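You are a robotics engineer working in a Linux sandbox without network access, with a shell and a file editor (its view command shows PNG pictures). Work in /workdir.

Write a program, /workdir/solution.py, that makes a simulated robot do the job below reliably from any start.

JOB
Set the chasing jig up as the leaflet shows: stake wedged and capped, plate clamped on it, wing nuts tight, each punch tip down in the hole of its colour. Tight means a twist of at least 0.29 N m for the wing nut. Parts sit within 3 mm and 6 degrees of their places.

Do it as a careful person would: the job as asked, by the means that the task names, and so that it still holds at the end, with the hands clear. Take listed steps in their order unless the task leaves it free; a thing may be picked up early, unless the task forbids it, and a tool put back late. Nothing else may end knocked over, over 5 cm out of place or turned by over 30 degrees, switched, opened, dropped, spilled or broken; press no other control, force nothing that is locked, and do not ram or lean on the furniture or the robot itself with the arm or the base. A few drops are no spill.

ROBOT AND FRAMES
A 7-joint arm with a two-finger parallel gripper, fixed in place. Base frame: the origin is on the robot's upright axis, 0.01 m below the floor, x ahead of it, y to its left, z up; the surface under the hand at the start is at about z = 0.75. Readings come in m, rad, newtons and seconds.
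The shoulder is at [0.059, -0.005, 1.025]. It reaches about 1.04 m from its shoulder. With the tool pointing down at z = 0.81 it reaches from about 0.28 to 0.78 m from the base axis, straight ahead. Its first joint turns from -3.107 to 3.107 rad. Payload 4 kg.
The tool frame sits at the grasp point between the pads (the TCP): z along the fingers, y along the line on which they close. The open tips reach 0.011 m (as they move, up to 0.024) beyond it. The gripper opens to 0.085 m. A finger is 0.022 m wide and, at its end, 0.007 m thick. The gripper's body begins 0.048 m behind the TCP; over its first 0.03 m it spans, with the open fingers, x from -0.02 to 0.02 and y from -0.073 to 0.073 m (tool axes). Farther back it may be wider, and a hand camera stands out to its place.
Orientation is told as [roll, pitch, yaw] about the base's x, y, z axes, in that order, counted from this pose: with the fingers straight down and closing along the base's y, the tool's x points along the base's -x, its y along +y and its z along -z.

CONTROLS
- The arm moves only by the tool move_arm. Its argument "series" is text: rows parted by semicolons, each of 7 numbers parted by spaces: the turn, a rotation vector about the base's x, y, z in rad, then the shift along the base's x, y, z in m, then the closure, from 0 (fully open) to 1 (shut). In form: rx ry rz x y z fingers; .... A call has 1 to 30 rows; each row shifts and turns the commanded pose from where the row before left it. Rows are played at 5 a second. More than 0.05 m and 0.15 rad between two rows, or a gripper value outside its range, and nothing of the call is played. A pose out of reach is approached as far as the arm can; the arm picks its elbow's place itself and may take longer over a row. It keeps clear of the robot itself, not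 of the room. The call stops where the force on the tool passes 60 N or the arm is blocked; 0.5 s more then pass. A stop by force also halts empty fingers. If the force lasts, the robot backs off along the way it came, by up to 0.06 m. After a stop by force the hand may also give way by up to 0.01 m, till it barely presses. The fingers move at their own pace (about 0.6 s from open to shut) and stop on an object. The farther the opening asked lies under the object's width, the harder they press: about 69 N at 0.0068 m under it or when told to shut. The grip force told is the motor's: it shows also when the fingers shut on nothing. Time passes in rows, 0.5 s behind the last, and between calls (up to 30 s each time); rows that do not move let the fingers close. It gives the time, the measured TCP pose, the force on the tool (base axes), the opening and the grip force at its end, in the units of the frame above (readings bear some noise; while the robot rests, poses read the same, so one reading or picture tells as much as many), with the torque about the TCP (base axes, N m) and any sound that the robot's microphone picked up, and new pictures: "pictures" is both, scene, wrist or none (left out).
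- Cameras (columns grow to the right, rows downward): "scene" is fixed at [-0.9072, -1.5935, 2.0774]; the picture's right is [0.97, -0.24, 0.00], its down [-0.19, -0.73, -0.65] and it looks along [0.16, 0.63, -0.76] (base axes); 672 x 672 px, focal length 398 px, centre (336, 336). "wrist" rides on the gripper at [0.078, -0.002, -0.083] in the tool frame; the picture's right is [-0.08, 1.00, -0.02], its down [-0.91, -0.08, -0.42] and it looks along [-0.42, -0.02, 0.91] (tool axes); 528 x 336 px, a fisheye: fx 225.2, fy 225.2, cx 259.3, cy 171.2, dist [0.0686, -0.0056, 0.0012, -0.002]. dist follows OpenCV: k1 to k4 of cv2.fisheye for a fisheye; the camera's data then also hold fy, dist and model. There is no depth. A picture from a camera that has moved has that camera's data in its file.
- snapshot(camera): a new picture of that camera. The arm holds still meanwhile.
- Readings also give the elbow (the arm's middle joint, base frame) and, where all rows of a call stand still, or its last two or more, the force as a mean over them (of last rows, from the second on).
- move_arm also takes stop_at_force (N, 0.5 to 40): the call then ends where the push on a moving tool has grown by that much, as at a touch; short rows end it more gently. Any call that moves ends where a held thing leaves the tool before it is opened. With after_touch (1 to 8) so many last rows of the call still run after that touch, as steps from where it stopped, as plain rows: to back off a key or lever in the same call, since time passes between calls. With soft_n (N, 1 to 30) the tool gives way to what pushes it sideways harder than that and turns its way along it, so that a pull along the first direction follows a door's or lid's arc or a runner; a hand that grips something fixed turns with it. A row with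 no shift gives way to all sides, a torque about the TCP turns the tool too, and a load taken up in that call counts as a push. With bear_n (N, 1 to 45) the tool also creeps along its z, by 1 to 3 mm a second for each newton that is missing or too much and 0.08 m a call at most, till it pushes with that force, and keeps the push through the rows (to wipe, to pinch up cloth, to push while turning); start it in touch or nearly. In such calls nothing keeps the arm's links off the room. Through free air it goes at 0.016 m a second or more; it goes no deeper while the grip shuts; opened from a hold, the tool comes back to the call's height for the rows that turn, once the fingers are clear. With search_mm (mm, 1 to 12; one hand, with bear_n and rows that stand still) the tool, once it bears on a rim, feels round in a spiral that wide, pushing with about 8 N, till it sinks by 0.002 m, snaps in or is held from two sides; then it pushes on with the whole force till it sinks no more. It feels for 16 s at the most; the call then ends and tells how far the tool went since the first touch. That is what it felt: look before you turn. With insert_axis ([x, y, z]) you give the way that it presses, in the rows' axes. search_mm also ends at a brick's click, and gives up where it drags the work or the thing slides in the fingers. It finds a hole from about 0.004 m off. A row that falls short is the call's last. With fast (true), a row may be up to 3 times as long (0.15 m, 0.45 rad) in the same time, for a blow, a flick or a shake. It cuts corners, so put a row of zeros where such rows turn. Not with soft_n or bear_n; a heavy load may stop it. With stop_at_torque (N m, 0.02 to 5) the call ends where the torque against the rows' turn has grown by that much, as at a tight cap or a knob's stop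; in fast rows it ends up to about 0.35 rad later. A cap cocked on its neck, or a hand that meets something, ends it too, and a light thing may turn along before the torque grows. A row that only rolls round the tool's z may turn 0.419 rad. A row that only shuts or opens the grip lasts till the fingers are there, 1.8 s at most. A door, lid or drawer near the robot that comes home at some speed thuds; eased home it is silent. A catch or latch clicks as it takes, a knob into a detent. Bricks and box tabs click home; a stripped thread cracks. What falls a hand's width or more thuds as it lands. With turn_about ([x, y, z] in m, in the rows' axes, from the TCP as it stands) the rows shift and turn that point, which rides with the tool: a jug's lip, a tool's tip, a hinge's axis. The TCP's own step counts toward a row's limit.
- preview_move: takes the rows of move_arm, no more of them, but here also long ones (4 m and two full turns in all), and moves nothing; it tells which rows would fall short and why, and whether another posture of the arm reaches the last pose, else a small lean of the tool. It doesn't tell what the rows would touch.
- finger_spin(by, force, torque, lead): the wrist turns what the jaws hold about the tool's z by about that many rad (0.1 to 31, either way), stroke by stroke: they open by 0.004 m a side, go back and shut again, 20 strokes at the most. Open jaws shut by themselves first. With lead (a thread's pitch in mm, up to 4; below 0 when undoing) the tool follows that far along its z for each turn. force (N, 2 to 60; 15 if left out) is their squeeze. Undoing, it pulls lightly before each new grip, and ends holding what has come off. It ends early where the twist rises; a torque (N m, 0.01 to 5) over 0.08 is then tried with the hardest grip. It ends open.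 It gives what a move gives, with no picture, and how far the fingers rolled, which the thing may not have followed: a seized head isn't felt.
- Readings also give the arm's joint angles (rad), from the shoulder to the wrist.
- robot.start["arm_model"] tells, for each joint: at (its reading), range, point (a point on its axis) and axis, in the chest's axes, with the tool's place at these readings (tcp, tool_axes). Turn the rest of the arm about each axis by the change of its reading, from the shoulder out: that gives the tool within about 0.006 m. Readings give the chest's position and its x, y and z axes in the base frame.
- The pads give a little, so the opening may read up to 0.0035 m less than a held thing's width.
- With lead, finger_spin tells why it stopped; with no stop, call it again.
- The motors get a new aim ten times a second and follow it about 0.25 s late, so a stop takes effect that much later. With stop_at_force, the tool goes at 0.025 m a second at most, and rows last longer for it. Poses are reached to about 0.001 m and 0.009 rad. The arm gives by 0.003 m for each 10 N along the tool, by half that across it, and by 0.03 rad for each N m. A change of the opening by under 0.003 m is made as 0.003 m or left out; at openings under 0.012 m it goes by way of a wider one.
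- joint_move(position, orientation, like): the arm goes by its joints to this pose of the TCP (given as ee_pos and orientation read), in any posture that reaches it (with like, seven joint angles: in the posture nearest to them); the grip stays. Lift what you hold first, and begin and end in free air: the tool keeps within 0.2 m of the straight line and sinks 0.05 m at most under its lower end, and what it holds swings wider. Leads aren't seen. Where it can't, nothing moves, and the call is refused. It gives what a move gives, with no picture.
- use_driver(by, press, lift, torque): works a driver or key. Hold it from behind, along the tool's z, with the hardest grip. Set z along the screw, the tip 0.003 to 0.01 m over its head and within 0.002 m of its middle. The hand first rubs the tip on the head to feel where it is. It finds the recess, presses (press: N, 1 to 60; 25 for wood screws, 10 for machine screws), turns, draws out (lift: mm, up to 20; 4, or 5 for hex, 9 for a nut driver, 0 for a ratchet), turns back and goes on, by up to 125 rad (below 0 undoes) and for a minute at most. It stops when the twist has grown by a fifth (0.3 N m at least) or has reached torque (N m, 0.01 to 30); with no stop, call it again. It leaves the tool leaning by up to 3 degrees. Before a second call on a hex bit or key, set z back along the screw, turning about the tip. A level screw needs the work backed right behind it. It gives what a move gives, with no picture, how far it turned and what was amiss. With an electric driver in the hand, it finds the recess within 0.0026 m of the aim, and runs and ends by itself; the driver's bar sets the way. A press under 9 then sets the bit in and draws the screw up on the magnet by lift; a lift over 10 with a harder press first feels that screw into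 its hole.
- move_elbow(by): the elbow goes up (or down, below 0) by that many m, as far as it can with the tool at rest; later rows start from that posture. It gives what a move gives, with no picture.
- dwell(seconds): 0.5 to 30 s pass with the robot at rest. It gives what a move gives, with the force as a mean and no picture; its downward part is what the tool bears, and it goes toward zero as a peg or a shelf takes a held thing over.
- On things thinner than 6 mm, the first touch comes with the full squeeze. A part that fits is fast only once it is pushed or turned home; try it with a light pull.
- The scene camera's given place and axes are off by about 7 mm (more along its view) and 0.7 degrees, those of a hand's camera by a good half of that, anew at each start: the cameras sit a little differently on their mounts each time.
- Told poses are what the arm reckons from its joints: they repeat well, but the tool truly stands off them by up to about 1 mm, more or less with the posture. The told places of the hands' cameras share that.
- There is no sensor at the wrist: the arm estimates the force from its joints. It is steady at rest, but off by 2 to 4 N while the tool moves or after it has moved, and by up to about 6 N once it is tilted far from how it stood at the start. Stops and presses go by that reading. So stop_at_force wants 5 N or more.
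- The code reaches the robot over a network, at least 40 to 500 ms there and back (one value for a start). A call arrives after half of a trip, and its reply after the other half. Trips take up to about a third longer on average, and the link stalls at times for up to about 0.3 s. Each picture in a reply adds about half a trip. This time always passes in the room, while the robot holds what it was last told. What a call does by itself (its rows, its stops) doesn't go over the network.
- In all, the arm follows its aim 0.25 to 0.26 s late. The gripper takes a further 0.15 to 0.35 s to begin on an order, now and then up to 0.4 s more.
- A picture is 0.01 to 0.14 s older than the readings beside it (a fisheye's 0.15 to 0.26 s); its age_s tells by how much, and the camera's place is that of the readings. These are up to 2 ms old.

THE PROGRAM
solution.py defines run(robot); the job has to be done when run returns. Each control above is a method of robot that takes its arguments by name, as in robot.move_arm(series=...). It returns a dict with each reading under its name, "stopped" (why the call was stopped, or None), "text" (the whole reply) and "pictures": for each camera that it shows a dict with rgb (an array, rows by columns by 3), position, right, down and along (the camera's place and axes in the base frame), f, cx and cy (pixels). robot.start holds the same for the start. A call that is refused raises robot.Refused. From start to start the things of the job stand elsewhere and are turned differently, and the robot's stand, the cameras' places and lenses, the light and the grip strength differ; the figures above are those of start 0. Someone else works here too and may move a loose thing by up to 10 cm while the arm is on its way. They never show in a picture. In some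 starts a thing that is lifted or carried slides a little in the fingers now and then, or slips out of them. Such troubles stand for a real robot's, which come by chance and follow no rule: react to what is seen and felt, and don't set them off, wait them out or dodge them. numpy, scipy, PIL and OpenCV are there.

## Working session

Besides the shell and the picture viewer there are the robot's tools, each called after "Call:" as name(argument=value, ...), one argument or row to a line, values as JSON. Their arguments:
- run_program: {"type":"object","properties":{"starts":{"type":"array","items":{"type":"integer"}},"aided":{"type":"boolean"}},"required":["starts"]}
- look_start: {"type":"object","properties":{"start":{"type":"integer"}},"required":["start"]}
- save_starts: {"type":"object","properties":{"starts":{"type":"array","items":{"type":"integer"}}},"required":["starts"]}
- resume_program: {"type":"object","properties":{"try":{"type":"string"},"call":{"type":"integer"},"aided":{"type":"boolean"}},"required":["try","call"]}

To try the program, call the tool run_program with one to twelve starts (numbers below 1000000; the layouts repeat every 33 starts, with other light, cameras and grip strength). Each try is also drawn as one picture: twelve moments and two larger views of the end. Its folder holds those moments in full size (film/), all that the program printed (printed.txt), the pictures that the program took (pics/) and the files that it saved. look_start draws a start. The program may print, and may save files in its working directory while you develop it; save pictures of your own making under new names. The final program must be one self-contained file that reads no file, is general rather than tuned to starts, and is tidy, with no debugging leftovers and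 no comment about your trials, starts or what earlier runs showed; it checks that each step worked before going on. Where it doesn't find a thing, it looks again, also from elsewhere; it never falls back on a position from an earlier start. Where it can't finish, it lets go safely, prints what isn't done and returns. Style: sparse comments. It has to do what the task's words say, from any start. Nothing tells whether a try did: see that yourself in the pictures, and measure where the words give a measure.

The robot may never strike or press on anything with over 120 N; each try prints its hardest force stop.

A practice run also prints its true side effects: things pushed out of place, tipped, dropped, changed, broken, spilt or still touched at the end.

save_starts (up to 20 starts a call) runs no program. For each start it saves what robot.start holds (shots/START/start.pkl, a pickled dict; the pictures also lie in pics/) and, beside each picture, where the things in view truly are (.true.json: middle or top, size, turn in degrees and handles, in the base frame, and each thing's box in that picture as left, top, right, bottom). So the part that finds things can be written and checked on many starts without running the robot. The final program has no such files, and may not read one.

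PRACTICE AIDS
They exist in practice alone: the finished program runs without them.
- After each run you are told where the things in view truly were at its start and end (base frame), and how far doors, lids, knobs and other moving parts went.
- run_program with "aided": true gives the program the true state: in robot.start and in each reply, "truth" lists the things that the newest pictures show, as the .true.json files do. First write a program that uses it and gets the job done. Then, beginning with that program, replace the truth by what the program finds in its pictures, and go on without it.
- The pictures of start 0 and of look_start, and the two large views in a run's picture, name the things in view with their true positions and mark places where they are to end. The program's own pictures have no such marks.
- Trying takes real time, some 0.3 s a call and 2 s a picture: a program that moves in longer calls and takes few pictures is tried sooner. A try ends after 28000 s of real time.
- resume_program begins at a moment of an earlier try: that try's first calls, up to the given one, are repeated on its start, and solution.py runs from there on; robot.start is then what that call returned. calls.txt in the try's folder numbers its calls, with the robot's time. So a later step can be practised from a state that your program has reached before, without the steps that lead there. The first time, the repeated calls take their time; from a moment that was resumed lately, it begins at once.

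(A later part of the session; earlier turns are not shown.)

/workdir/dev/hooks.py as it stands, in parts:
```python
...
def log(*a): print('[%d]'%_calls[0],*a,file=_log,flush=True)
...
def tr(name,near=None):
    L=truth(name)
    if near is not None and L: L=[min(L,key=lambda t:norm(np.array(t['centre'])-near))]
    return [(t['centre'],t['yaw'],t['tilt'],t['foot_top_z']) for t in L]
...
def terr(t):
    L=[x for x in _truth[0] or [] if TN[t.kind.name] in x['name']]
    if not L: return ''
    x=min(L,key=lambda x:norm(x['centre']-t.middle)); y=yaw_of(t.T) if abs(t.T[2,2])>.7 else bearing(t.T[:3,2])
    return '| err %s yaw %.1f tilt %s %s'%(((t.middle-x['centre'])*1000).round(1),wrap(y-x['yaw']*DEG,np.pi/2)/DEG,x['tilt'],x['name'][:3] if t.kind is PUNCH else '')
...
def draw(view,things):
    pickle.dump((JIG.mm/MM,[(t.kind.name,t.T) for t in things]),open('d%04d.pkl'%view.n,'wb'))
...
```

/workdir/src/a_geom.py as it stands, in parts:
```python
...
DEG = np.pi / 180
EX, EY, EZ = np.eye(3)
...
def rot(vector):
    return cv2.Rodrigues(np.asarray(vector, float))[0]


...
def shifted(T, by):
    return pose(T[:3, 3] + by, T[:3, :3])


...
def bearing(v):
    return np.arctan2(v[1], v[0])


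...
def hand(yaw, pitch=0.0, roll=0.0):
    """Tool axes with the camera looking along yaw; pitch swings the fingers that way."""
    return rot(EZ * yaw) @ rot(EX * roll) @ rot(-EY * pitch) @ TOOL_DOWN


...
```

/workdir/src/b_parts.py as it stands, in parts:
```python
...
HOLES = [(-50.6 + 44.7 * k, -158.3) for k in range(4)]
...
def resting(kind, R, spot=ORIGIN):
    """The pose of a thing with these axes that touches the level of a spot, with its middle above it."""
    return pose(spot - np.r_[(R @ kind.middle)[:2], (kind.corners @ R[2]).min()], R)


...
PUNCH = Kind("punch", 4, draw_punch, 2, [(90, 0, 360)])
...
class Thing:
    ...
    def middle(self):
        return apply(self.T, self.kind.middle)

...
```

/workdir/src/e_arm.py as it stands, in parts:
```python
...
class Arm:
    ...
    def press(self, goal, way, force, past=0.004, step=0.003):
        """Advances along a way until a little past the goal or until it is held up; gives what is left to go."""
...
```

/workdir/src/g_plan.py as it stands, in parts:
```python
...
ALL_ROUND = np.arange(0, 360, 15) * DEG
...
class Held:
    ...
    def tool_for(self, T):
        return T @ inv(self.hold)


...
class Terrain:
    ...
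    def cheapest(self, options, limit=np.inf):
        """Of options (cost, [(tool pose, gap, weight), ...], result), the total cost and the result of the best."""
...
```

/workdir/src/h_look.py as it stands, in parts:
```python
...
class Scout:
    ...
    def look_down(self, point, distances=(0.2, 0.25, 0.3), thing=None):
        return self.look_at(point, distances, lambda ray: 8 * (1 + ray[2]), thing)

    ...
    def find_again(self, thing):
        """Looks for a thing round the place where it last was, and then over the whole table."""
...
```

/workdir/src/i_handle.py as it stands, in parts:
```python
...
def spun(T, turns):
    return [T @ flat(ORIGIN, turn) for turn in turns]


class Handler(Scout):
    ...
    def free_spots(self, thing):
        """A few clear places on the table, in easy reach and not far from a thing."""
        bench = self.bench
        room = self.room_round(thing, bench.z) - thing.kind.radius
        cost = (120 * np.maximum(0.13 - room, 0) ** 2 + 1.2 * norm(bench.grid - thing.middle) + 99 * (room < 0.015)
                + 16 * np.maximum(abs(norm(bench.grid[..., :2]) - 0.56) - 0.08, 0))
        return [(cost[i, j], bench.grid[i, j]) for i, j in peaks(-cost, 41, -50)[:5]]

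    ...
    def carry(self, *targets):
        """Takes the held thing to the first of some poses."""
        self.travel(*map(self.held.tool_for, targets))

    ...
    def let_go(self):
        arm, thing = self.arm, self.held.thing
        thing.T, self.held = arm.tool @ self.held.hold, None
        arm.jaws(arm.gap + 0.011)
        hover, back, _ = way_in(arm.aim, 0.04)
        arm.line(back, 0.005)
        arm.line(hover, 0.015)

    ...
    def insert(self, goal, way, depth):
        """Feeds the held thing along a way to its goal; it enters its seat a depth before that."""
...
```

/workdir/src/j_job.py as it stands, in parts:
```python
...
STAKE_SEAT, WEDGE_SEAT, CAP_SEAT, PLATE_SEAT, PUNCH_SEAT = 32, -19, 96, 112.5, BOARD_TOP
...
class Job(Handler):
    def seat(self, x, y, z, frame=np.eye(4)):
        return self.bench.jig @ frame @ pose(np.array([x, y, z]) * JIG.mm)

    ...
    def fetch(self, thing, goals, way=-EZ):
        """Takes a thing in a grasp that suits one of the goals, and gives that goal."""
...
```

```bash
cd /workdir && cat src/j_job.py; cat dev/hooks.py dev/cases.py dev/util.py dev/res.sh dev/exp.sh dev/final.sh dev/sum.sh
```

```text
# ---------------------------------------------------------------- the job

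STAKE_SEAT, WEDGE_SEAT, CAP_SEAT, PLATE_SEAT, PUNCH_SEAT = 32, -19, 96, 112.5, BOARD_TOP
DOG_TOP, HUB = POST_TOP + 9.8, 14.8
TIGHT = 0.6
TRIES = 10


class Job(Handler):
    def seat(self, x, y, z, frame=np.eye(4)):
        return self.bench.jig @ frame @ pose(np.array([x, y, z]) * JIG.mm)

    def nearest(self, things, kind, T):
        things = [thing for thing in things if thing.kind is kind]
        if not things:
            self.survey()
            raise Trouble(f"no {kind.name} was found")
        return min(things, key=lambda thing: norm(thing.middle - T[:3, 3]))

    def fetch(self, thing, goals, way=-EZ):
        """Takes a thing in a grasp that suits one of the goals, and gives that goal."""
        for _ in range(4):
            self.inspect(thing)
            move = self.plan(thing, goals, way)
            if not move:
                self.drag(thing)
                continue
            grasp, target, final = move
            self.take(thing, grasp)
            if final:
                return target
            self.set_down(target)
        raise Trouble(f"the {thing.kind.name} could not be taken the right way")

    def confirm(self, thing, goal):
        """Checks that a thing sits in its place, with further looks if the first leaves doubt."""
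        bench, view = self.bench, self.arm.look()
        for _ in range(3):
            score, seen = refined(thing.kind, [goal], [view], unhidden(bench.others(thing)))
            log('confirm', thing.kind.name, round(score, 2), ((seen.T - goal)[:3, 3] / MM).round(1), terr(Thing(thing.kind, goal)))  #D
            draw(view, [Thing(thing.kind, goal)])  #D
            if score > 0.45 and norm((seen.T - goal)[:3, 3]) < 0.003:
                thing.T = goal
                return bench.file(thing, bench.placed)
            self.shunned.append(view.tool)
            view = self.look_at(apply(goal, thing.kind.middle), (0.19, 0.24), lambda ray: 8 * (ray[2] + 0.75) ** 2, thing)
        raise Trouble(f"the {thing.kind.name} is not in its place")

    def fit_part(self, kind, goals, depth):
        self.fit_thing(self.nearest(self.bench.loose, kind, goals[0]), goals, depth)

    def fit_thing(self, thing, goals, depth):
        goal = self.fetch(thing, goals)
        self.insert(goal, -EZ, depth * JIG.mm)
        self.let_go()
        self.confirm(thing, goal)

    def push(self, thing, options, past, force):
        """Pushes a thing with the side of the shut fingers; an option is a cost, the point to end at, and the way."""
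        arm, moves = self.arm, []
        for (cost, end, way), yaw, tilt in itertools.product(options, (0, np.pi), np.arange(-10, 41, 10) * DEG):
            R = rot(EZ * bearing(way)) @ rot(-EY * tilt) @ hand(yaw)
            T = pose(end - R @ [0.011 * np.sign(R[:, 0] @ way), 0, tip_reach(0)], R)
            cost += abs(tilt - (10 * DEG if thing.kind is WEDGE else 0)) * 3 + self.dislike(T)
            moves.append((cost, [(shifted(T, way * by), 0, 1) for by in (0.004, -0.026)], (T, way)))
        _, move = self.terrain(thing).cheapest(moves)
        if not move:
            raise Trouble(f"there is no room to push the {thing.kind.name}")
        T, way = move
        arm.jaws(0)
        self.travel(shifted(T, -way * 0.026), T)
        arm.settle(shifted(T, -way * 0.025))
        left = arm.press(T, way, force, past, 0.002)
        log('pushed', thing.kind.name, round(left / MM, 1), arm.force, 'lean', round(lean(T) / DEG))  #D
        arm.move(-way * 0.015)
        arm.move(EZ * 0.04)
        arm.jaws(0.06)
        return left

    def stake(self):
        self.fit_part(STAKE, spun(self.seat(0, 0, STAKE_SEAT), (0, np.pi)), BLOCK_TOP - STAKE_SEAT)

    def feed_wedge(self):
        goal, way = self.seat(-34, 0, SLOT_FLOOR + 1), self.bench.jig[:3, 0]
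        wedge = self.nearest(self.bench.loose, WEDGE, goal)
        self.fetch(wedge, [goal], way)
        self.insert(goal, unit(way - 0.035 * EZ), 66 * JIG.mm)
        self.let_go()
        self.bench.file(wedge, self.bench.placed)

    def drive_wedge(self):
        goal = self.seat(WEDGE_SEAT, 0, SLOT_FLOOR)
        wedge = self.nearest(self.bench.placed, WEDGE, goal)
        if self.push(wedge, [(0, apply(goal, np.array([-60.5, 0, 9]) * JIG.mm), goal[:3, 0])], 0.012, 9) > 0.004:
            raise Trouble("the wedge did not go home")
        self.confirm(wedge, goal)

    def cap(self):
        self.fit_part(CAP, spun(self.seat(0, 0, CAP_SEAT), ALL_ROUND), 9)

    def lay_plate(self):
        goals = spun(self.seat(0, 0, PLATE_SEAT), ALL_ROUND)
        plate = self.nearest(self.bench.loose, PLATE, goals[0])
        goal = self.fetch(plate, goals)
        self.carry(shifted(goal, EZ * 0.05), goal)
        keep_case(self, self.arm.look())  #D
        log('plate', terr(Thing(PLATE, self.arm.tool @ self.held.hold)), self.arm.gap, self.arm.tool[:3, 2])  #D
        self.check_grip()
        left = self.arm.press(self.held.tool_for(goal), -EZ, 6, 0.0)
        log('plate down', round(left / MM, 1), self.arm.force)  #D
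        if left > 0.012:
            raise Trouble("the plate did not come down on the cap")
        self.let_go()
        self.bench.file(plate, self.bench.placed)

    def centre_plate(self):
        bench, goal = self.bench, self.seat(0, 0, PLATE_SEAT)
        plate = self.nearest(bench.placed, PLATE, goal)
        for tolerance in np.array([1.2, 1.4, 1.6, 2, 2.4]) * MM:
            self.arm.jaws(OPEN)
            view = self.look_down(goal[:3, 3], (0.22, 0.26))
            score, seen = refined(PLATE, [shifted(goal, by) for by in (ORIGIN, *lifted(circle(0.006, n=6), 0))],
                                  [view], unhidden(bench.others(plate)))
            off, plate.T = (seen.T - goal)[:3, 3], seen.T
            log('plate at', round(score, 2), (off / MM).round(1), terr(seen))  #D
            if score < 0.5:
                break
            if norm(off) < tolerance:
                return
            self.push(plate, [(20 * (1 + unit(off) @ way), goal[:3, 3] + (EZ * 11 - way * 79.2) * JIG.mm, way) for way in ANY], 0, 8)
        raise Trouble("the plate is not centred")

    def dog(self, post):
        self.fit_part(DOG, [self.seat(STUD, 0, POST_TOP, post)], STUD_TOP - POST_TOP)

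    def nut_on_stud(self, nut, view, post):
        """Sees how a nut on its stud is turned, and gives its height above the dog."""
        seat, keep = self.seat(STUD, 0, DOG_TOP, post), unhidden(self.bench.others(nut))
        poses = [Fit(NUT.shape, [view], lambda x: seat @ flat(x[:3], x[3]), [0, 0, height, yaw],
                     [0.0002, 0.0002, 0.004, 0.2], (6, 4, 3, 2), keep).T for height in (0, 0.004, 0.008) for yaw in ALL_ROUND[:12]]
        score, T = max(((agreement(NUT.shape, T, [view], keep)[0], T) for T in poses), key=lambda pair: pair[0])
        log('on stud', round(score, 2), ((T - seat)[:3, 3] / MM).round(1), terr(Thing(NUT, T)))  #D
        draw(view, [Thing(NUT, T)])  #D
        if score < 0.35:
            raise Trouble("the wing nut is not seen on its stud")
        nut.T = T
        return (T - seat)[2, 3]

    def start_nut(self, post):
        goals = spun(self.seat(STUD, 0, STUD_TOP - 4, post), ALL_ROUND)
        nut = self.nearest(self.bench.loose, NUT, goals[0])
        self.fetch(nut, goals)
        self.insert(min(goals, key=lambda T: abs(posture(self.held.tool_for(T))[6] - 1.5)), -EZ, 4 * JIG.mm)
        self.arm.twist(-np.pi, bear_n=4, stop_at_torque=0.5)
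        self.let_go()
        self.nut_on_stud(nut, self.arm.look(), post)
        self.bench.file(nut, self.bench.placed)

    def tighten_nut(self, post):
        """Turns a nut by its hub in half turns; once it bites, the pads' edges drive the wings."""
        arm, wide = self.arm, 39 * NUT.mm + 0.012
        spot = self.seat(STUD, 0, DOG_TOP + 3, post)[:3, 3] + EZ * tip_reach(HUB * NUT.mm)
        nut = self.nearest(self.bench.placed, NUT, pose(spot))
        first = (yaw_of(nut.T) - bearing(spot)) % np.pi
        T = pose(spot, hand(bearing(spot) + np.pi / 2 + first))
        arm.jaws(wide)
        self.travel(shifted(T, EZ * 0.03), T)
        height = self.nut_on_stud(nut, arm.look(), post)
        if abs(nut.T[:3, 0] @ T[:3, 0]) > 0.2 or not arm.line(T, stop_at_force=9):
            raise Trouble("the fingers did not get round the wing nut")
        for stroke in [first] + [np.pi] * 20:
            arm.settle(pose(spot, hand(bearing(-arm.tool[:3, 0]))))
            arm.jaws(0.004)
            free = arm.twist(-stroke, stop_at_torque=0.4)
            log('stroke', round(stroke, 1), free, arm.reply['torque'][2], round(arm.gap / MM, 1), arm.joints[[0, 6]])  #D
            if not free or arm.reply["torque"][2] > 0.3:
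                break
            arm.jaws(wide)
            arm.twist(np.pi)
        twists = [0, 0]
        while min(twists[-2:]) < TIGHT and len(twists) < 20:
            arm.twist(-3 * DEG)
            twists.append(arm.reply["torque"][2])
        log('twists', twists)  #D
        arm.jaws(wide)
        arm.move(EZ * 0.03)
        if self.nut_on_stud(nut, arm.look(), post) > 0.002 or min(twists[-2:]) < TIGHT:
            raise Trouble("the wing nut is not tight")

    def punch(self, hole):
        goals = spun(self.seat(*HOLES[hole], PUNCH_SEAT), ALL_ROUND)
        punch = self.nearest([thing for thing in self.bench.loose if thing.hole == hole], PUNCH, goals[0])
        self.fit_thing(punch, goals, RACK_TOP - PUNCH_SEAT)

    def steps(self):
        steps = [("find the jig", self.find_jig), ("find the parts", self.survey), ("set the stake", self.stake),
                 ("feed the wedge", self.feed_wedge), ("drive the wedge", self.drive_wedge), ("cap the stake", self.cap),
                 ("lay the plate", self.lay_plate), ("centre the plate", self.centre_plate)]
        steps += [(f"set dog {i}", functools.partial(self.dog, post)) for i, post in enumerate(POSTS, 1)]
        for i, post in enumerate(POSTS, 1):
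            steps += [(f"start wing nut {i}", functools.partial(self.start_nut, post)),
                      (f"tighten wing nut {i}", functools.partial(self.tighten_nut, post))]
        return steps + [(f"rack punch {i + 1}", functools.partial(self.punch, i)) for i in range(len(HOLES))]

    def attempt(self, step):
        """Does a step, and after a trouble puts things straight and does it again."""
        trouble, self.shunned = None, []
        for _ in range(TRIES):
            try:
                if self.held:
                    self.put_back()
                if isinstance(trouble, Gone):
                    self.find_again(trouble.thing)
                return step()
            except Trouble as error:
                trouble = error
                log('TROUBLE', error)  #D
        raise trouble

    def withdraw(self):
        """Sets down whatever is held, and lifts the hand clear."""
        arm = self.arm
        if self.held:
            with contextlib.suppress(Trouble):
                self.put_back()
        if self.held:
            arm.move(-EZ * (arm.tool[2, 3] - self.bench.z), stop_at_force=6)
            self.let_go()
        arm.line(above(arm.aim, arm.aim[2, 3] + 0.14))


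def run(robot):
    robot = Spy(robot)  #D
    job = Job(robot)
    steps = job.steps()
    steps = dev_begin(job, steps)  #D
    try:
        while steps:
            dev_step(job, steps)  #D
            job.attempt(steps[0][1])
            del steps[0]
        print("The chasing jig is set up.")
    except Exception as trouble:
        log(traceback.format_exc(-2))  #D
        print(f"Stopped because {trouble}. Not done: {', '.join(name for name, _ in steps)}.")
    job.withdraw()
    dev_end(job)  #D

# ---- dev hooks
import pickle, time
np.set_printoptions(precision=4,suppress=True,linewidth=200)
_log=open('log.txt','w'); _calls=[0]; _truth=[None]
def log(*a): print('[%d]'%_calls[0],*a,file=_log,flush=True)
class Spy:
    def __init__(s,r): s._r=r; s.start=r.start; s.Refused=r.Refused; s._f=open('trace.txt','w'); _truth[0]=r.start.get('truth')
    def __getattr__(s,n):
        f=getattr(s._r,n)
        def g(**k):
            _calls[0]+=1
            try: d=f(**k)
            except s.Refused as e:
                print(_calls[0],n,'REFUSED',e,file=s._f,flush=True); raise
            if d.get('truth'): _truth[0]=d['truth']
            o={a:b for a,b in k.items() if a!='series'}
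            if 'series' in k:
                r=np.array([[float(x) for x in row.split()] for row in k['series'].split(';')]); o['n']=len(r); o['d']=(r[:,3:6].sum(0)*1000).round(1).tolist(); o['g']=round(float(85*(1-r[-1,6])),1)
            skip=('text','truth','pictures','chest position','chest axes','elbow','wrist','scene','time')
            print(_calls[0],n,o,'->',' '.join(f'{a[:12]}={b}' for a,b in d.items() if a not in skip and b is not None),file=s._f,flush=True)
            return d
        return g
_look=Arm.look
def _saved_look(self):
    v=_look(self); v.n=_calls[0]
    w=dict(self.reply['pictures']['wrist']); w['png']=cv2.imencode('.png',w.pop('rgb'))[1]
    pickle.dump(dict(w=w,tool=v.tool,gap=v.gap,mount=v.optics.mount.copy(),green=v.optics.green,truth=self.reply.get('truth')),open('v%04d.pkl'%_calls[0],'wb'))
    return v
Arm.look=_saved_look
def truth(name): return [t for t in _truth[0] or [] if name in t['name']]
def tr(name,near=None):
    L=truth(name)
    if near is not None and L: L=[min(L,key=lambda t:norm(np.array(t['centre'])-near))]
    return [(t['centre'],t['yaw'],t['tilt'],t['foot_top_z']) for t in L]
TN={'keeper':'keeper','stake':'steel','wedge':'wedge','cap':'cap','plate':'plate','dog':'dog','wing nut':'nut','punch stand':'stand','punch':'banded'}
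def terr(t):
    L=[x for x in _truth[0] or [] if TN[t.kind.name] in x['name']]
    if not L: return ''
    x=min(L,key=lambda x:norm(x['centre']-t.middle)); y=yaw_of(t.T) if abs(t.T[2,2])>.7 else bearing(t.T[:3,2])
    return '| err %s yaw %.1f tilt %s %s'%(((t.middle-x['centre'])*1000).round(1),wrap(y-x['yaw']*DEG,np.pi/2)/DEG,x['tilt'],x['name'][:3] if t.kind is PUNCH else '')
def describe(t): return 'rest %d/%d'%(round(np.arccos(np.clip(t.T[2,2],-1,1))/DEG),0 if upright(t.T) else round(np.arctan2(t.T[2,1],-t.T[2,0])/DEG))
def draw(view,things):
    pickle.dump((JIG.mm/MM,[(t.kind.name,t.T) for t in things]),open('d%04d.pkl'%view.n,'wb'))
import zlib,base64,traceback
def save_state(job,i):
    b=job.bench; th=lambda L:[(t.kind.name,{k:v for k,v in vars(t).items() if k!='kind'}) for t in L]
    d=dict(i=i,s=JIG.mm/MM,optics=vars(job.arm.optics),closure=job.arm.closure,job={k:v for k,v in vars(job).items() if k not in('arm','bench','views','held')},
        bench={k:v for k,v in vars(b).items() if k not in('grid','placed','loose')},placed=th(b.placed),loose=th(b.loose),
        views=[({k:x for k,x in vars(v).items() if k in('told','tool','gap','focal','centre','lens','n')},cv2.imencode('.jpg',v.rgb.astype(np.uint8))[1]) for v in job.views])
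    open('state_%02d_%d.bin'%(i,_calls[0]),'wb').write(base64.b64encode(zlib.compress(pickle.dumps(d))))
def load_state(job,text):
    d=pickle.loads(zlib.decompress(base64.b64decode(text))); K={k.name:k for k in KINDS}
    for k in KINDS: k.resize(d['s'])
    def th(L):
        out=[Thing(K[n],v['T']) for n,v in L]
        for t,(n,v) in zip(out,L): vars(t).update(v)
        return out
    vars(job.arm.optics).update(d['optics']); job.arm.closure=d['closure']; vars(job).update(d['job'])
    job.bench=Bench.__new__(Bench); job.bench.grid=level_grid(d['bench']['jig'][:3,3],0.85,CELL); vars(job.bench).update(d['bench']); job.bench.placed=th(d['placed']); job.bench.loose=th(d['loose']); job.views=[]
    for a,j in d['views']:
        v=View.__new__(View); vars(v).update(a); v.rgb=cv2.imdecode(j,1).astype(np.float32); v.optics=job.arm.optics; job.views.append(v)
    if 'ring_colours' in d['job']:
        job.bench.ring_colours=unit(np.array(d['job']['ring_colours']))
        for t in job.bench.loose:
            if t.kind is PUNCH: t.hole=job.bench.hole_for(t,job.views)
    return d['i']
STATE=None

def keep_case(job,view):
    h=job.held
    pickle.dump(dict(s=JIG.mm/MM,kind=h.thing.kind.name,hold=h.hold,ref=getattr(h,'ref',None),n=view.n,others=[(t.kind.name,t.T) for t in job.bench.others(h.thing)]),open('c%04d.pkl'%view.n,'wb'))
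LAST=99
def dev_begin(job,steps):
    return steps[:LAST][load_state(job,STATE) if STATE else 0:]
def dev_step(job,steps):
    i=[n for n,_ in job.steps()].index(steps[0][0])
    if i==1: log('jig',job.bench.jig[:3,3],yaw_of(job.bench.jig)/DEG,JIG.mm/MM)
    if i>1: save_state(job,i)
    log('=====',i,steps[0][0],'t',job.arm.reply['time'],'cpu',round(time.process_time()))
def dev_end(job):
    log('===== end t',job.arm.reply['time'])
    if _truth[0] and hasattr(job,'bench'):
        with contextlib.suppress(Trouble):
            job.arm.jaws(OPEN); job.look_down(apply(job.bench.jig,[0,-.03,.1]),(.3,))
        for t in job.bench.placed[1:]: log('END',t.kind.name,terr(t))
exec(open('/workdir/dev/util.py').read())
import os,types
K={k.name:k for k in KINDS}
def cases(pat):
    out=[]
    for f in sorted(glob.glob(f'/workdir/runs/{pat}/c[0-9]*.pkl')):
        c=types.SimpleNamespace(**pickle.load(open(f,'rb'))); c.dir=os.path.dirname(f); c.name=c.dir.split('/')[-1].replace('start','')+':%d'%c.n
        if c.ref: out.append(c)
    return out
_s=[None]
def load(c):
    if _s[0]!=c.s:
        for k in KINDS: k.resize(c.s)
        _s[0]=c.s
    return K[c.kind],loadview(c.dir+'/v%04d.pkl'%c.ref[0]),loadview(c.dir+'/v%04d.pkl'%c.n),unhidden([Thing(K[n],T) for n,T in c.others])
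import sys,glob,pickle,functools,time,json
for f in sorted(glob.glob('/workdir/src/[a-y]_*.py')): exec(compile(open(f).read(),f,'exec'))
np.set_printoptions(precision=4,suppress=True,linewidth=160)
def tool_of(d): return pose(d['ee_pos'],Rotation.from_euler('xyz',d['orientation']).as_matrix()@TOOL_DOWN)
def told(w):
    u,_,vt=np.linalg.svd(np.array([w['right'],w['down'],w['along']]).T); return pose(w['position'],u@vt)
def oldview(f,start,mount,gap=0.085):
    st=pickle.load(open(f'/workdir/shots/{start}/start.pkl','rb'))
    X=inv(told(st['pictures']['wrist']))@tool_of(st)
    w=pickle.load(open(f,'rb'))['pictures']['wrist']
    return View(w,told(w)@X,gap,mount)
def overlay(v,items,z=2,crop=None,mask=False,gain=1):
    im=np.clip(v.rgb*gain,0,255).astype(np.uint8)
    x0=y0=0
    if crop is not None:
        c,h=crop; c=v.project(c); x0=int(np.clip(c[0]-h,0,528-2*h)); y0=int(np.clip(c[1]-h,0,336-2*h)); im=im[y0:y0+2*h,x0:x0+2*h]
    im=cv2.resize(im,None,fx=z,fy=z,interpolation=cv2.INTER_CUBIC)
    for sh,T,s in items:
        i,_=sh.visible(apply(inv(T),v.eye)/s)
        for u in v.project(apply(T,sh.points[i]*s)):
            cv2.circle(im,tuple(np.round(((u-[x0,y0]+.5)*z-.5)*8).astype(int)),7,(0,255,255),-1,cv2.LINE_AA,3)
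    if mask:
        cs,_=cv2.findContours((v.clear>0).astype(np.uint8),cv2.RETR_LIST,cv2.CHAIN_APPROX_NONE)
        cv2.polylines(im,[((c-[x0,y0]+.5)*z).astype(np.int32) for c in cs],True,(255,0,255))
    return np.ascontiguousarray(im[::-1,::-1])
def sheet(ims,cols,name='m',labels=None):
    ims=[np.ascontiguousarray(i) for i in ims]
    if labels:
        for i,l in zip(ims,labels): cv2.putText(i,str(l),(3,13),0,0.45,(255,255,0),1)
    while len(ims)%cols: ims.append(ims[0]*0)
    cv2.imwrite(f'/workdir/pics/{name}.png',np.vstack([np.hstack(ims[i:i+cols]) for i in range(0,len(ims),cols)])[:,:,::-1])
def loadview(f,mount=None):
    d=pickle.load(open(f,'rb')); w=d['w']; w['rgb']=cv2.imdecode(w['png'],1)
    o=mount or Optics()
    if mount is None: o.mount=d['mount']; o.green=d.get('green',o.green)
    v=View(w,d['tool'],d['gap'],o); v.truth=d['truth']; v.n=int(f[-8:-4]); return v
def lastrun(k=1): return sorted(glob.glob('/workdir/runs/*'),key=lambda s:int(s.split('/')[-1].split('_')[0]))[-k]
def rundir(n):
    n=str(n).split('_'); return glob.glob('/workdir/runs/%03d_start%s'%(int(n[0]),n[1] if len(n)>1 else '*'))[0]
def ortho(v,T,half,px=400,grid=5,gain=1):
    g=(np.arange(px)-px/2+.5)/px*2*half
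    X,Y=np.meshgrid(g,-g); P=apply(T,np.stack([X,Y,0*X],-1)*MM)
    im=np.clip(cv2.remap(v.rgb,v.project(P).astype(np.float32),None,cv2.INTER_CUBIC)*gain,0,255).astype(np.uint8)
    if grid:
      for x in np.arange(-(half//grid)*grid,half,grid):
        for y in np.arange(-(half//grid)*grid,half,grid):
            cv2.circle(im,(int(px/2+x*px/2/half),int(px/2-y*px/2/half)),2 if x==0 or y==0 else 1,(255,0,255) if x==0 or y==0 else (0,255,255),-1)
    return im
def alltruth(V,start=None):
    T={}
    L=[t for v in V for t in v.truth or []]
    if start is not None and start<33:
        for c in ('scene','wrist'): L+=json.load(open(f'/workdir/shots/{start}/pics/000_{c}.true.json'))['things']
    for t in L: T[(t['name'],round(t['centre'][0],2),round(t['centre'][1],2))]=t
    return list(T.values())
def survey_run(r):
    mount=Optics(); V=[loadview(f,mount) for f in sorted(glob.glob(rundir(r)+'/v*.pkl'))]; JIG.resize(1)
    F=max([Fit(JIG.shape,[V[0]],sized_pose,g,[.02,.02,.003,.1,.1],[8,6,4,3]) for g in jig_guesses(V[0],.745)],key=lambda f:f.quality)
    F=Fit(JIG.shape,V,sized_pose,np.r_[F.x,np.zeros(6)],[.01,.01,.02,.05,.05]+[.004]*3+[.007]*3,[10,8,6,4,3,2,2],calibrate=True)
    mount.mount=F.x[5:]
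    for v in V: del v.clear
    mount.green=np.median([v.table_colour() for v in V],0)
    for k in KINDS: k.resize(F.x[4])
    return V,flat(F.x[:3],F.x[3]),F.x[4]
TN={'keeper':'keeper','stake':'steel','wedge':'wedge','cap':'cap','plate':'plate','dog':'dog','nut':'nut','wing nut':'nut','stand':'stand','punch stand':'stand','punch':'banded'}
def nearest(TT,kind,p):
    L=[t for t in TT if TN[kind.name] in t['name']]
    if not L: return None,np.ones(3)*9
    t=min(L,key=lambda t:norm(t['centre']-p)); return t,(p-t['centre'])
SURVEYS=['13_0','13_13']+['14_%d'%s for s in (2,6,7,8,11,16,18,19,21,24,26,27)]
#!/bin/bash
# res.sh RUNDIR STEP [extra files] : builds solution.py that resumes from the saved state
cd /workdir; f=$(ls runs/$1/state_$2_*.bin | head -1); echo "STATE='$(cat $f)'" > /tmp/state.py; shift; shift
dev/exp.sh /tmp/state.py "$@"; echo $f
#!/bin/bash
# builds solution.py = library + dev hooks + experiment file(s)
cd /workdir; cat src/[a-y]_*.py dev/hooks.py "$@" > solution.py; python3 -m py_compile solution.py
#!/bin/bash
# builds the clean solution.py
cd /workdir; cat src/[a-y]_*.py | grep -v '#D$' > solution.py; python3 -m py_compile solution.py; wc -l solution.py
#!/bin/bash
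# sum.sh RUNNUMBER : troubles and last step of each start
for d in /workdir/runs/$(printf %03d $1)_start*; do echo "## $(basename $d): $(grep "] =====" $d/log.txt | tail -1 | cut -c1-70)"; grep -E "TROUBLE|DROPPED|SLID|searched|Error|again${2:+|$2}" $d/log.txt | cut -c1-150 | head -${3:-14}; done
```

```bash
cd /workdir && grep -n "===== 17" -A70 runs/036_start39/log.txt | cut -c1-220; cat dev/show.py
```

```text
205:[621] ===== 17 rack punch 1 t 1196.8 cpu 67
206-[624] punch 0.98 0 | err [-0.  -0.6 -0.6] yaw 3.6 tilt 0 red
207-[624] plan punch 0.0
208-[629] hover punch 0.86 [ 0.6 -0.   0. ] | err [ 0.6 -0.7 -0.6] yaw 4.1 tilt 0 red
209-[632] gripped punch 0.9 73.7 lean 0
210-[633] ref [-0.8 -0.   0. ] | err [ 0.  -0.9 -1.6] yaw 3.6 tilt 0 red
211-[639] reseat punch 0.82 0.88 [0.1 0.7 0.2] [-0.  -1.2  0. ] | err [ 0.5 -0.3 -1.6] yaw 3.6 tilt 0 red gap 0.0
212-[639] jig shift [ 0.  -0.2  0. ] 0.85
213-[642] pressed -0.7 [ 0.2 -0.2 -0.7] [0.3 1.5 4.8]
214-[645] confirm punch 0.67 [0.  0.3 0. ] | err [ 0.4 -0.6 -0.8] yaw 4.2 tilt 0 red
215-[645] ===== 18 rack punch 2 t 1232.5 cpu 68
216-[649] punch 1.03 1 | err [ 0.3 -1.4 -0.6] yaw -42.6 tilt 0 yel
217-[649] plan punch 0.0
218-[654] hover punch 0.83 [0.1 0.1 0. ] | err [ 0.4 -1.3 -0.6] yaw -41.8 tilt 0 yel
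219-[657] gripped punch 0.9 74.2 lean 0
220-[658] ref [-0.3 -0.1 -0. ] | err [ 0.4 -1.1 -0.8] yaw -42.6 tilt 0 yel
221-[663] reseat punch 0.89 1.36 [-4.4  0.5 -3.9] [ 0.1 -6.4 -0. ] | err [-0.  -1.2  0.3] yaw -42.5 tilt 0 yel gap 0.0
222-[663]    SLID | err [-4.5 -0.8 -3.6] yaw -42.4 tilt 0 yel
223-[663] jig shift [ 0.  -0.1  0. ] 0.9
224-[667] pressed 43.7 [ 0.3  0.1 43.7] [-0.3  1.7  0.5]
225-[669] searched 43.3 [ 2.4 -0.3 43.3] [-0.2  0.3  0.4]
226-[671] reseat punch 1.2 1.34 [ 3.  -0.1  3.2] [0.1 5.7 0. ] | err [-3.5 -0.8 -5. ] yaw -42.3 tilt 7 yel gap 0.0
227-[671] jig shift [0.  0.1 0. ] 0.92
228-[675] pressed 43.6 [ 0.1 -0.6 43.6] [0.6 0.5 0.8]
229-[677] searched 43.5 [ 3.3 -0.2 43.5] [1.2 1.5 0.7]
230-[679] reseat punch 1.19 1.31 [ 3.  -0.1  3.6] [0.1 5.6 0. ] | err [-4.   0.2 -4.7] yaw -41.8 tilt 6 yel gap 0.0
231-[679] jig shift [0.1 0.1 0. ] 0.91
232-[683] pressed 43.4 [ 1.7 -0.5 43.4] [1.9 1.3 0.5]
233-[685] searched 43.4 [ 3.1 -0.7 43.4] [-0.4  1.7  0.3]
234-[686] TROUBLE the punch did not go in
235-[692] reseat punch 1.31 1.54 [-1.1 -2.5  3.4] [-0.   5.4 -0. ] | err [ 1.5  2.4 -4.8] yaw -40.6 tilt 7 yel gap 0.0
236-[692] jig shift [0. 0. 0.] 0.0
237-[696] pressed 39.4 [ 0.5 -0.4 39.4] [0.3 1.4 0.5]
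238-[698] searched -2.5 [ 2.7  2.4 -2.5] [-0.8  0.7 -1.2]
239-[704] punch 1.06 1 | err [1.4 2.4 0.5] yaw -37.5 tilt 7 yel
240-[704] plan punch 0.0
241-[709] hover punch 0.75 [0.1 0.9 0. ] | err [1.5 3.3 0.5] yaw -37.7 tilt 7 yel
242-[712] gripped punch 0.9 73.4 lean 0
243-[713] ref [-0.4  0.  -0. ] | err [1.8 3.4 0.3] yaw -38.5 tilt 6 yel
244-[718] reseat punch 1.48 1.47 [-0.5 -0.  -1.7] [-0.1  0.3  0. ] | err [-4.5  0.1  0.1] yaw -39.7 tilt 7 yel gap -0.4
245-[718] jig shift [0.1 0.2 0. ] 0.89
246-[722] pressed 47.6 [ 0.7  0.1 47.6] [ 0.4  1.2 -0.3]
247-[724] searched 47.7 [ 2.9  0.4 47.7] [0.  0.6 0.6]
248-[726] reseat punch 1.38 1.36 [ 0.   0.  -0.4] [-0.   0.2  0. ] | err [-4.2 -0.1 -0.3] yaw -40.9 tilt 7 yel gap -0.4
249-[726] jig shift [-0.1  0.2  0. ] 0.83
250-[730] pressed 47.8 [ 1.   0.7 47.8] [1.8 0.5 0.9]
251-[732] searched 47.6 [ 4.   0.7 47.6] [-0.1  1.9  0.4]
252-[734] reseat punch 1.39 1.46 [-0.5  0.1 -1.7] [0.  0.2 0. ] | err [-4.1 -0.2 -0.3] yaw -41.7 tilt 7 yel gap -0.4
253-[734] jig shift [0.1 0.  0. ] 0.85
254-[738] pressed 47.7 [-0.5  0.  47.7] [ 0.7  1.8 -0.4]
255-[740] searched 47.5 [ 3.3 -0.2 47.5] [0.4 1.4 0.8]
256-[741] TROUBLE the punch did not go in
257-[746] reseat punch 1.38 1.39 [-0.1  0.2 -0.8] [-0.1  0.6  0. ] | err [ 1.3  3.2 -0.4] yaw -42.7 tilt 7 yel gap -0.4
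258-[746] jig shift [0. 0. 0.] 0.0
259-[749] pressed -0.2 [ 0.8 -0.1 -0.2] [-0.1  1.8  2.7]
260-[755] punch 0.99 1 | err [0.8 3.  0.5] yaw -42.1 tilt 8 yel
261-[755] plan punch 0.0
262-[760] hover punch 0.81 [0.  0.8 0. ] | err [0.8 3.8 0.5] yaw -41.0 tilt 8 yel
263-[763] gripped punch 0.5 73.5 lean 0
264-[764] ref [-0.2  0.1 -0. ] | err [0.8 3.7 0.5] yaw -43.1 tilt 8 yel
265-[769] reseat punch 1.41 1.44 [-0.3  0.2 -1.8] [0.1 0.3 0. ] | err [-5.1 -1.1 -0. ] yaw -43.4 tilt 8 yel gap 0.0
266-[769] jig shift [0.1 0.2 0. ] 0.87
267-[773] pressed 47.8 [ 1.3 -0.1 47.8] [0.6 0.9 0.9]
268-[775] searched 47.7 [ 3.6 -0.2 47.7] [0.8 2.3 0.3]
269-[777] reseat punch 1.33 1.26 [-0.2  0.4 -1.2] [0.2 0.1 0. ] | err [-5.3 -1.5  0.1] yaw -44.2 tilt 8 yel gap 0.0
270-[777] jig shift [0.3 0.2 0. ] 0.84
271-[781] pressed 47.7 [ 0.2 -0.9 47.7] [-0.3  0.8  0.2]
272-[783] searched 47.8 [ 3.5 -0.5 47.8] [-0.5  0.5  0.9]
273-[785] reseat punch 1.29 1.26 [-0.2  0.3 -0.2] [ 0.1 -0.2  0. ] | err [-5.3 -1.  -0.4] yaw -43.8 tilt 8 yel gap 0.0
274-[785] jig shift [0.1 0.2 0. ] 0.82
275-[789] pressed 47.7 [-0.2  0.6 47.7] [-0.1  1.9  1.1]
# usage: show.py RUN cols zoom [view numbers...]
exec(open('/workdir/dev/util.py').read())
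r=rundir(sys.argv[1]); fs=[f'{r}/v{int(n):04d}.pkl' for n in sys.argv[4:]] or sorted(glob.glob(r+'/v*.pkl'))
V=[loadview(f) for f in fs]; sheet([overlay(v,[],float(sys.argv[3])) for v in V],int(sys.argv[2]),labels=[v.n for v in V])
```

```bash
cd /workdir && ls runs/036_start39/state* runs/036_start40/state_1[6-9]*; cat > /tmp/lay.py <<'EOF'
def lay_all(job):
    arm=job.arm
    for hole in range(4):
        p=[t for t in job.bench.loose if t.kind is PUNCH and t.hole==hole][0]
        goals=spun(job.seat(*HOLES[hole], PUNCH_SEAT), ALL_ROUND)
        job.fetch(p,goals)
        spots=job.free_spots(p)
        terrain=job.terrain(p); opts=[]
        for cost,spot in spots:
            for yaw in ALL_ROUND:
                for pitch in (-55*DEG,55*DEG,45*DEG,-45*DEG):
                    R=hand(yaw,pitch)@job.held.hold[:3,:3]
                    T=resting(PUNCH,R,spot)
                    opts.append((cost+(pitch<50*DEG and pitch>-50*DEG),[(job.held.tool_for(T),0.03,1)],T))
        _,T=terrain.cheapest(opts)
        job.carry(shifted(T,EZ*.03),T)
        arm.press(job.held.tool_for(T),-EZ,6,0.004)
        job.let_go()
        p.T=resting(PUNCH,rot(EZ*bearing(T[:3,2]))@rot(EY*np.pi/2),np.r_[p.middle[:2],job.bench.z])
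        job.find_again(p)
        v=job.look_down(p.middle,(0.14,0.16,0.18),p)
        log('LAID',hole,v.n,terr(p),tr('banded',p.middle))
        draw(v,[p])
_steps=Job.steps
def _s(self):
    s=_steps(self); s.insert(17,('lay',lambda:lay_all(self))); return s
Job.steps=_s
EOF
dev/res.sh 036_start40 17 /tmp/lay.py
```

```text
runs/036_start39/state_02_32.bin
runs/036_start39/state_03_63.bin
runs/036_start39/state_04_89.bin
runs/036_start39/state_05_99.bin
runs/036_start39/state_06_123.bin
runs/036_start39/state_07_144.bin
runs/036_start39/state_08_170.bin
runs/036_start39/state_09_190.bin
runs/036_start39/state_10_230.bin
runs/036_start39/state_11_252.bin
runs/036_start39/state_12_320.bin
runs/036_start39/state_13_400.bin
runs/036_start39/state_14_423.bin
runs/036_start39/state_15_500.bin
runs/036_start39/state_16_544.bin
runs/036_start39/state_17_621.bin
runs/036_start39/state_18_645.bin
runs/036_start40/state_16_564.bin
runs/036_start40/state_17_637.bin
runs/036_start40/state_18_659.bin
runs/036_start40/state_19_683.bin
runs/036_start40/state_17_637.bin
```

Call:
resume_program(
  try="036_start40",
  call=637,
  aided=true,
)

```text
start 40: the program crashed; ended at 1269 s after 0 calls; force stops 0; side effects: none; picture: runs/037_start40/film.png
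truly, at the start (base frame, m): round steel stake middle [0.347, 0.692, 0.774], turned -51.0 degrees; pale wedge middle [0.054, 0.598, 0.745], turned 134.0 degrees; leather cap middle [0.146, 0.696, 0.744], turned -23.0 degrees; fish scale plate middle [0.196, 0.46, 0.744], turned -21.0 degrees; clamp dog middle [0.225, 0.251, 0.739], turned 96.0 degrees; clamp dog middle [0.5, 0.058, 0.739], turned 14.0 degrees; clamp dog middle [0.546, -0.19, 0.739], turned -116.0 degrees; red banded punch middle [0.663, 0.033, 0.792], turned -158.0 degrees; yellow banded punch middle [0.691, -0.004, 0.792], turned 76.0 degrees; green banded punch middle [0.608, 0.107, 0.792], turned 170.0 degrees; blue banded punch middle [0.635, 0.07, 0.792], turned 178.0 degrees; wing nut middle [0.388, -0.001, 0.742], turned 148.0 degrees; wing nut middle [0.338, 0.094, 0.742], turned 141.0 degrees; wing nut middle [0.681, -0.076, 0.742], turned 32.0 degrees
truly, at the end (base frame, m): round steel stake middle [0.366, 0.299, 0.809], turned -55.0 degrees; pale wedge middle [0.35, 0.287, 0.793], turned -54.0 degrees; leather cap middle [0.366, 0.299, 0.846], turned 13.0 degrees; fish scale plate middle [0.366, 0.298, 0.865], turned 152.0 degrees; clamp dog middle [0.448, 0.357, 0.881], turned 35.0 degrees; clamp dog middle [0.273, 0.341, 0.881], turned 155.0 degrees; clamp dog middle [0.376, 0.198, 0.881], turned -85.0 degrees; red banded punch middle [0.663, 0.033, 0.792], turned -158.0 degrees; yellow banded punch middle [0.691, -0.004, 0.792], turned 76.0 degrees; green banded punch middle [0.608, 0.107, 0.792], turned 170.0 degrees; blue banded punch middle [0.635, 0.07, 0.792], turned 178.0 degrees; wing nut middle [0.272, 0.341, 0.897], turned -111.0 degrees; wing nut middle [0.45,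 0.358, 0.897], turned -170.0 degrees; punch stand middle [0.649, 0.051, 0.761], turned -53.0 degrees; leaflet middle [0.627, 0.46, 0.868], turned -45.0 degrees; chasing beater middle [0.847, 0.137, 0.756], turned 12.0 degrees
Traceback (most recent call last):
  File "solution.py", line 1838, in run
    job = Job(robot)
  File "solution.py", line 1186, in __init__
    self.camera = inv(self.arm.tool) @ self.arm.view().camera()
                                       ~~~~~~~~~~~~~^^
  File "solution.py", line 847, in view
    return View(self.reply["pictures"]["wrist"], self.tool, self.gap, self.optics)
                ~~~~~~~~~~~~~~~~~~~~~~^^^^^^^^^
KeyError: 'wrist'
```

```bash
cd /workdir && grep -c REFUSED runs/036_start40/trace.txt; sed -n '633,640p' runs/036_start40/calls.txt | cut -c1-150; tail -c 600 runs/036_start40/trace.txt; grep "=====" runs/036_start40/log.txt | tail -4
```

```text
1
633 1256.9 s move_arm
634 1258.5 s move_arm
635 1259.5 s move_arm
636 1260.3 s move_arm
637 1263.2 s joint_move
638 1265.2 s joint_move
639 1266.0 s move_arm
640 1268.9 s joint_move
62, -0.6100186058703945]} -> ee_pos=[0.3375, 0.2612, 1.038] orientation=[0.0, 0.18, -2.878] ft_force=[-0.4, -1.2, -0.4] torque=[0.09, 0.13, -0.18] finger_gap=0.0853 grip_force=0.1 joint angles=[0.749, 0.089, -0.087, 1.812, 0.117, 1.094, -0.618]
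733 move_arm {'pictures': 'wrist', 'n': 1, 'd': [0.0, 0.0, 0.0], 'g': 85.0} -> ee_pos=[0.338, 0.261, 1.0378] orientation=[0.0, 0.176, -2.88] ft_force=[-0.7, -1.4, -0.9] mean force=[-0.64, -1.34, -0.87] torque=[0.11, 0.05, -0.17] finger_gap=0.0853 grip_force=0.1 joint angles=[0.749, 0.091, -0.087, 1.81, 0.117, 1.096, -0.618] joints allow=[2.443, -3.665]
[659] ===== 18 rack punch 2 t 1295.7 cpu 64
[683] ===== 19 rack punch 3 t 1338.0 cpu 65
[706] ===== 20 rack punch 4 t 1373.7 cpu 66
[730] ===== end t 1416.2
```

Call:
resume_program(
  try="036_start40",
  call=636,
  aided=true,
)

```text
start 40: the program ran to its end; ended at 1737 s after 233 calls; force stops 0; side effects: none; picture: runs/038_start40/film.png
truly, at the start (base frame, m): round steel stake middle [0.347, 0.692, 0.774], turned -51.0 degrees; pale wedge middle [0.054, 0.598, 0.745], turned 134.0 degrees; leather cap middle [0.146, 0.696, 0.744], turned -23.0 degrees; fish scale plate middle [0.196, 0.46, 0.744], turned -21.0 degrees; clamp dog middle [0.225, 0.251, 0.739], turned 96.0 degrees; clamp dog middle [0.5, 0.058, 0.739], turned 14.0 degrees; clamp dog middle [0.546, -0.19, 0.739], turned -116.0 degrees; red banded punch middle [0.663, 0.033, 0.792], turned -158.0 degrees; yellow banded punch middle [0.691, -0.004, 0.792], turned 76.0 degrees; green banded punch middle [0.608, 0.107, 0.792], turned 170.0 degrees; blue banded punch middle [0.635, 0.07, 0.792], turned 178.0 degrees; wing nut middle [0.388, -0.001, 0.742], turned 148.0 degrees; wing nut middle [0.338, 0.094, 0.742], turned 141.0 degrees; wing nut middle [0.681, -0.076, 0.742], turned 32.0 degrees
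truly, at the end (base frame, m): pale wedge middle [0.35, 0.287, 0.793], turned -54.0 degrees; fish scale plate middle [0.366, 0.298, 0.865], turned 152.0 degrees; clamp dog middle [0.448, 0.357, 0.881], turned 35.0 degrees; clamp dog middle [0.273, 0.341, 0.881], turned 155.0 degrees; clamp dog middle [0.376, 0.198, 0.881], turned -85.0 degrees; red banded punch middle [0.421, 0.128, 0.811], turned 65.0 degrees; yellow banded punch middle [0.46, 0.155, 0.811], turned -160.0 degrees; green banded punch middle [0.499, 0.183, 0.811], turned -130.0 degrees; blue banded punch middle [0.538, 0.212, 0.811], turned -85.0 degrees; wing nut middle [0.272, 0.341, 0.897], turned -111.0 degrees; wing nut middle [0.45, 0.358, 0.897], turned -170.0 degrees; wing nut middle [0.376, 0.196, 0.897], turned 177.0 degrees; leaflet middle [0.627, 0.46, 0.868], turned -45.0 degrees; stake keeper middle [0.313, 0.582, 0.755], turned -52.0 degrees
The chasing jig is set up.
```

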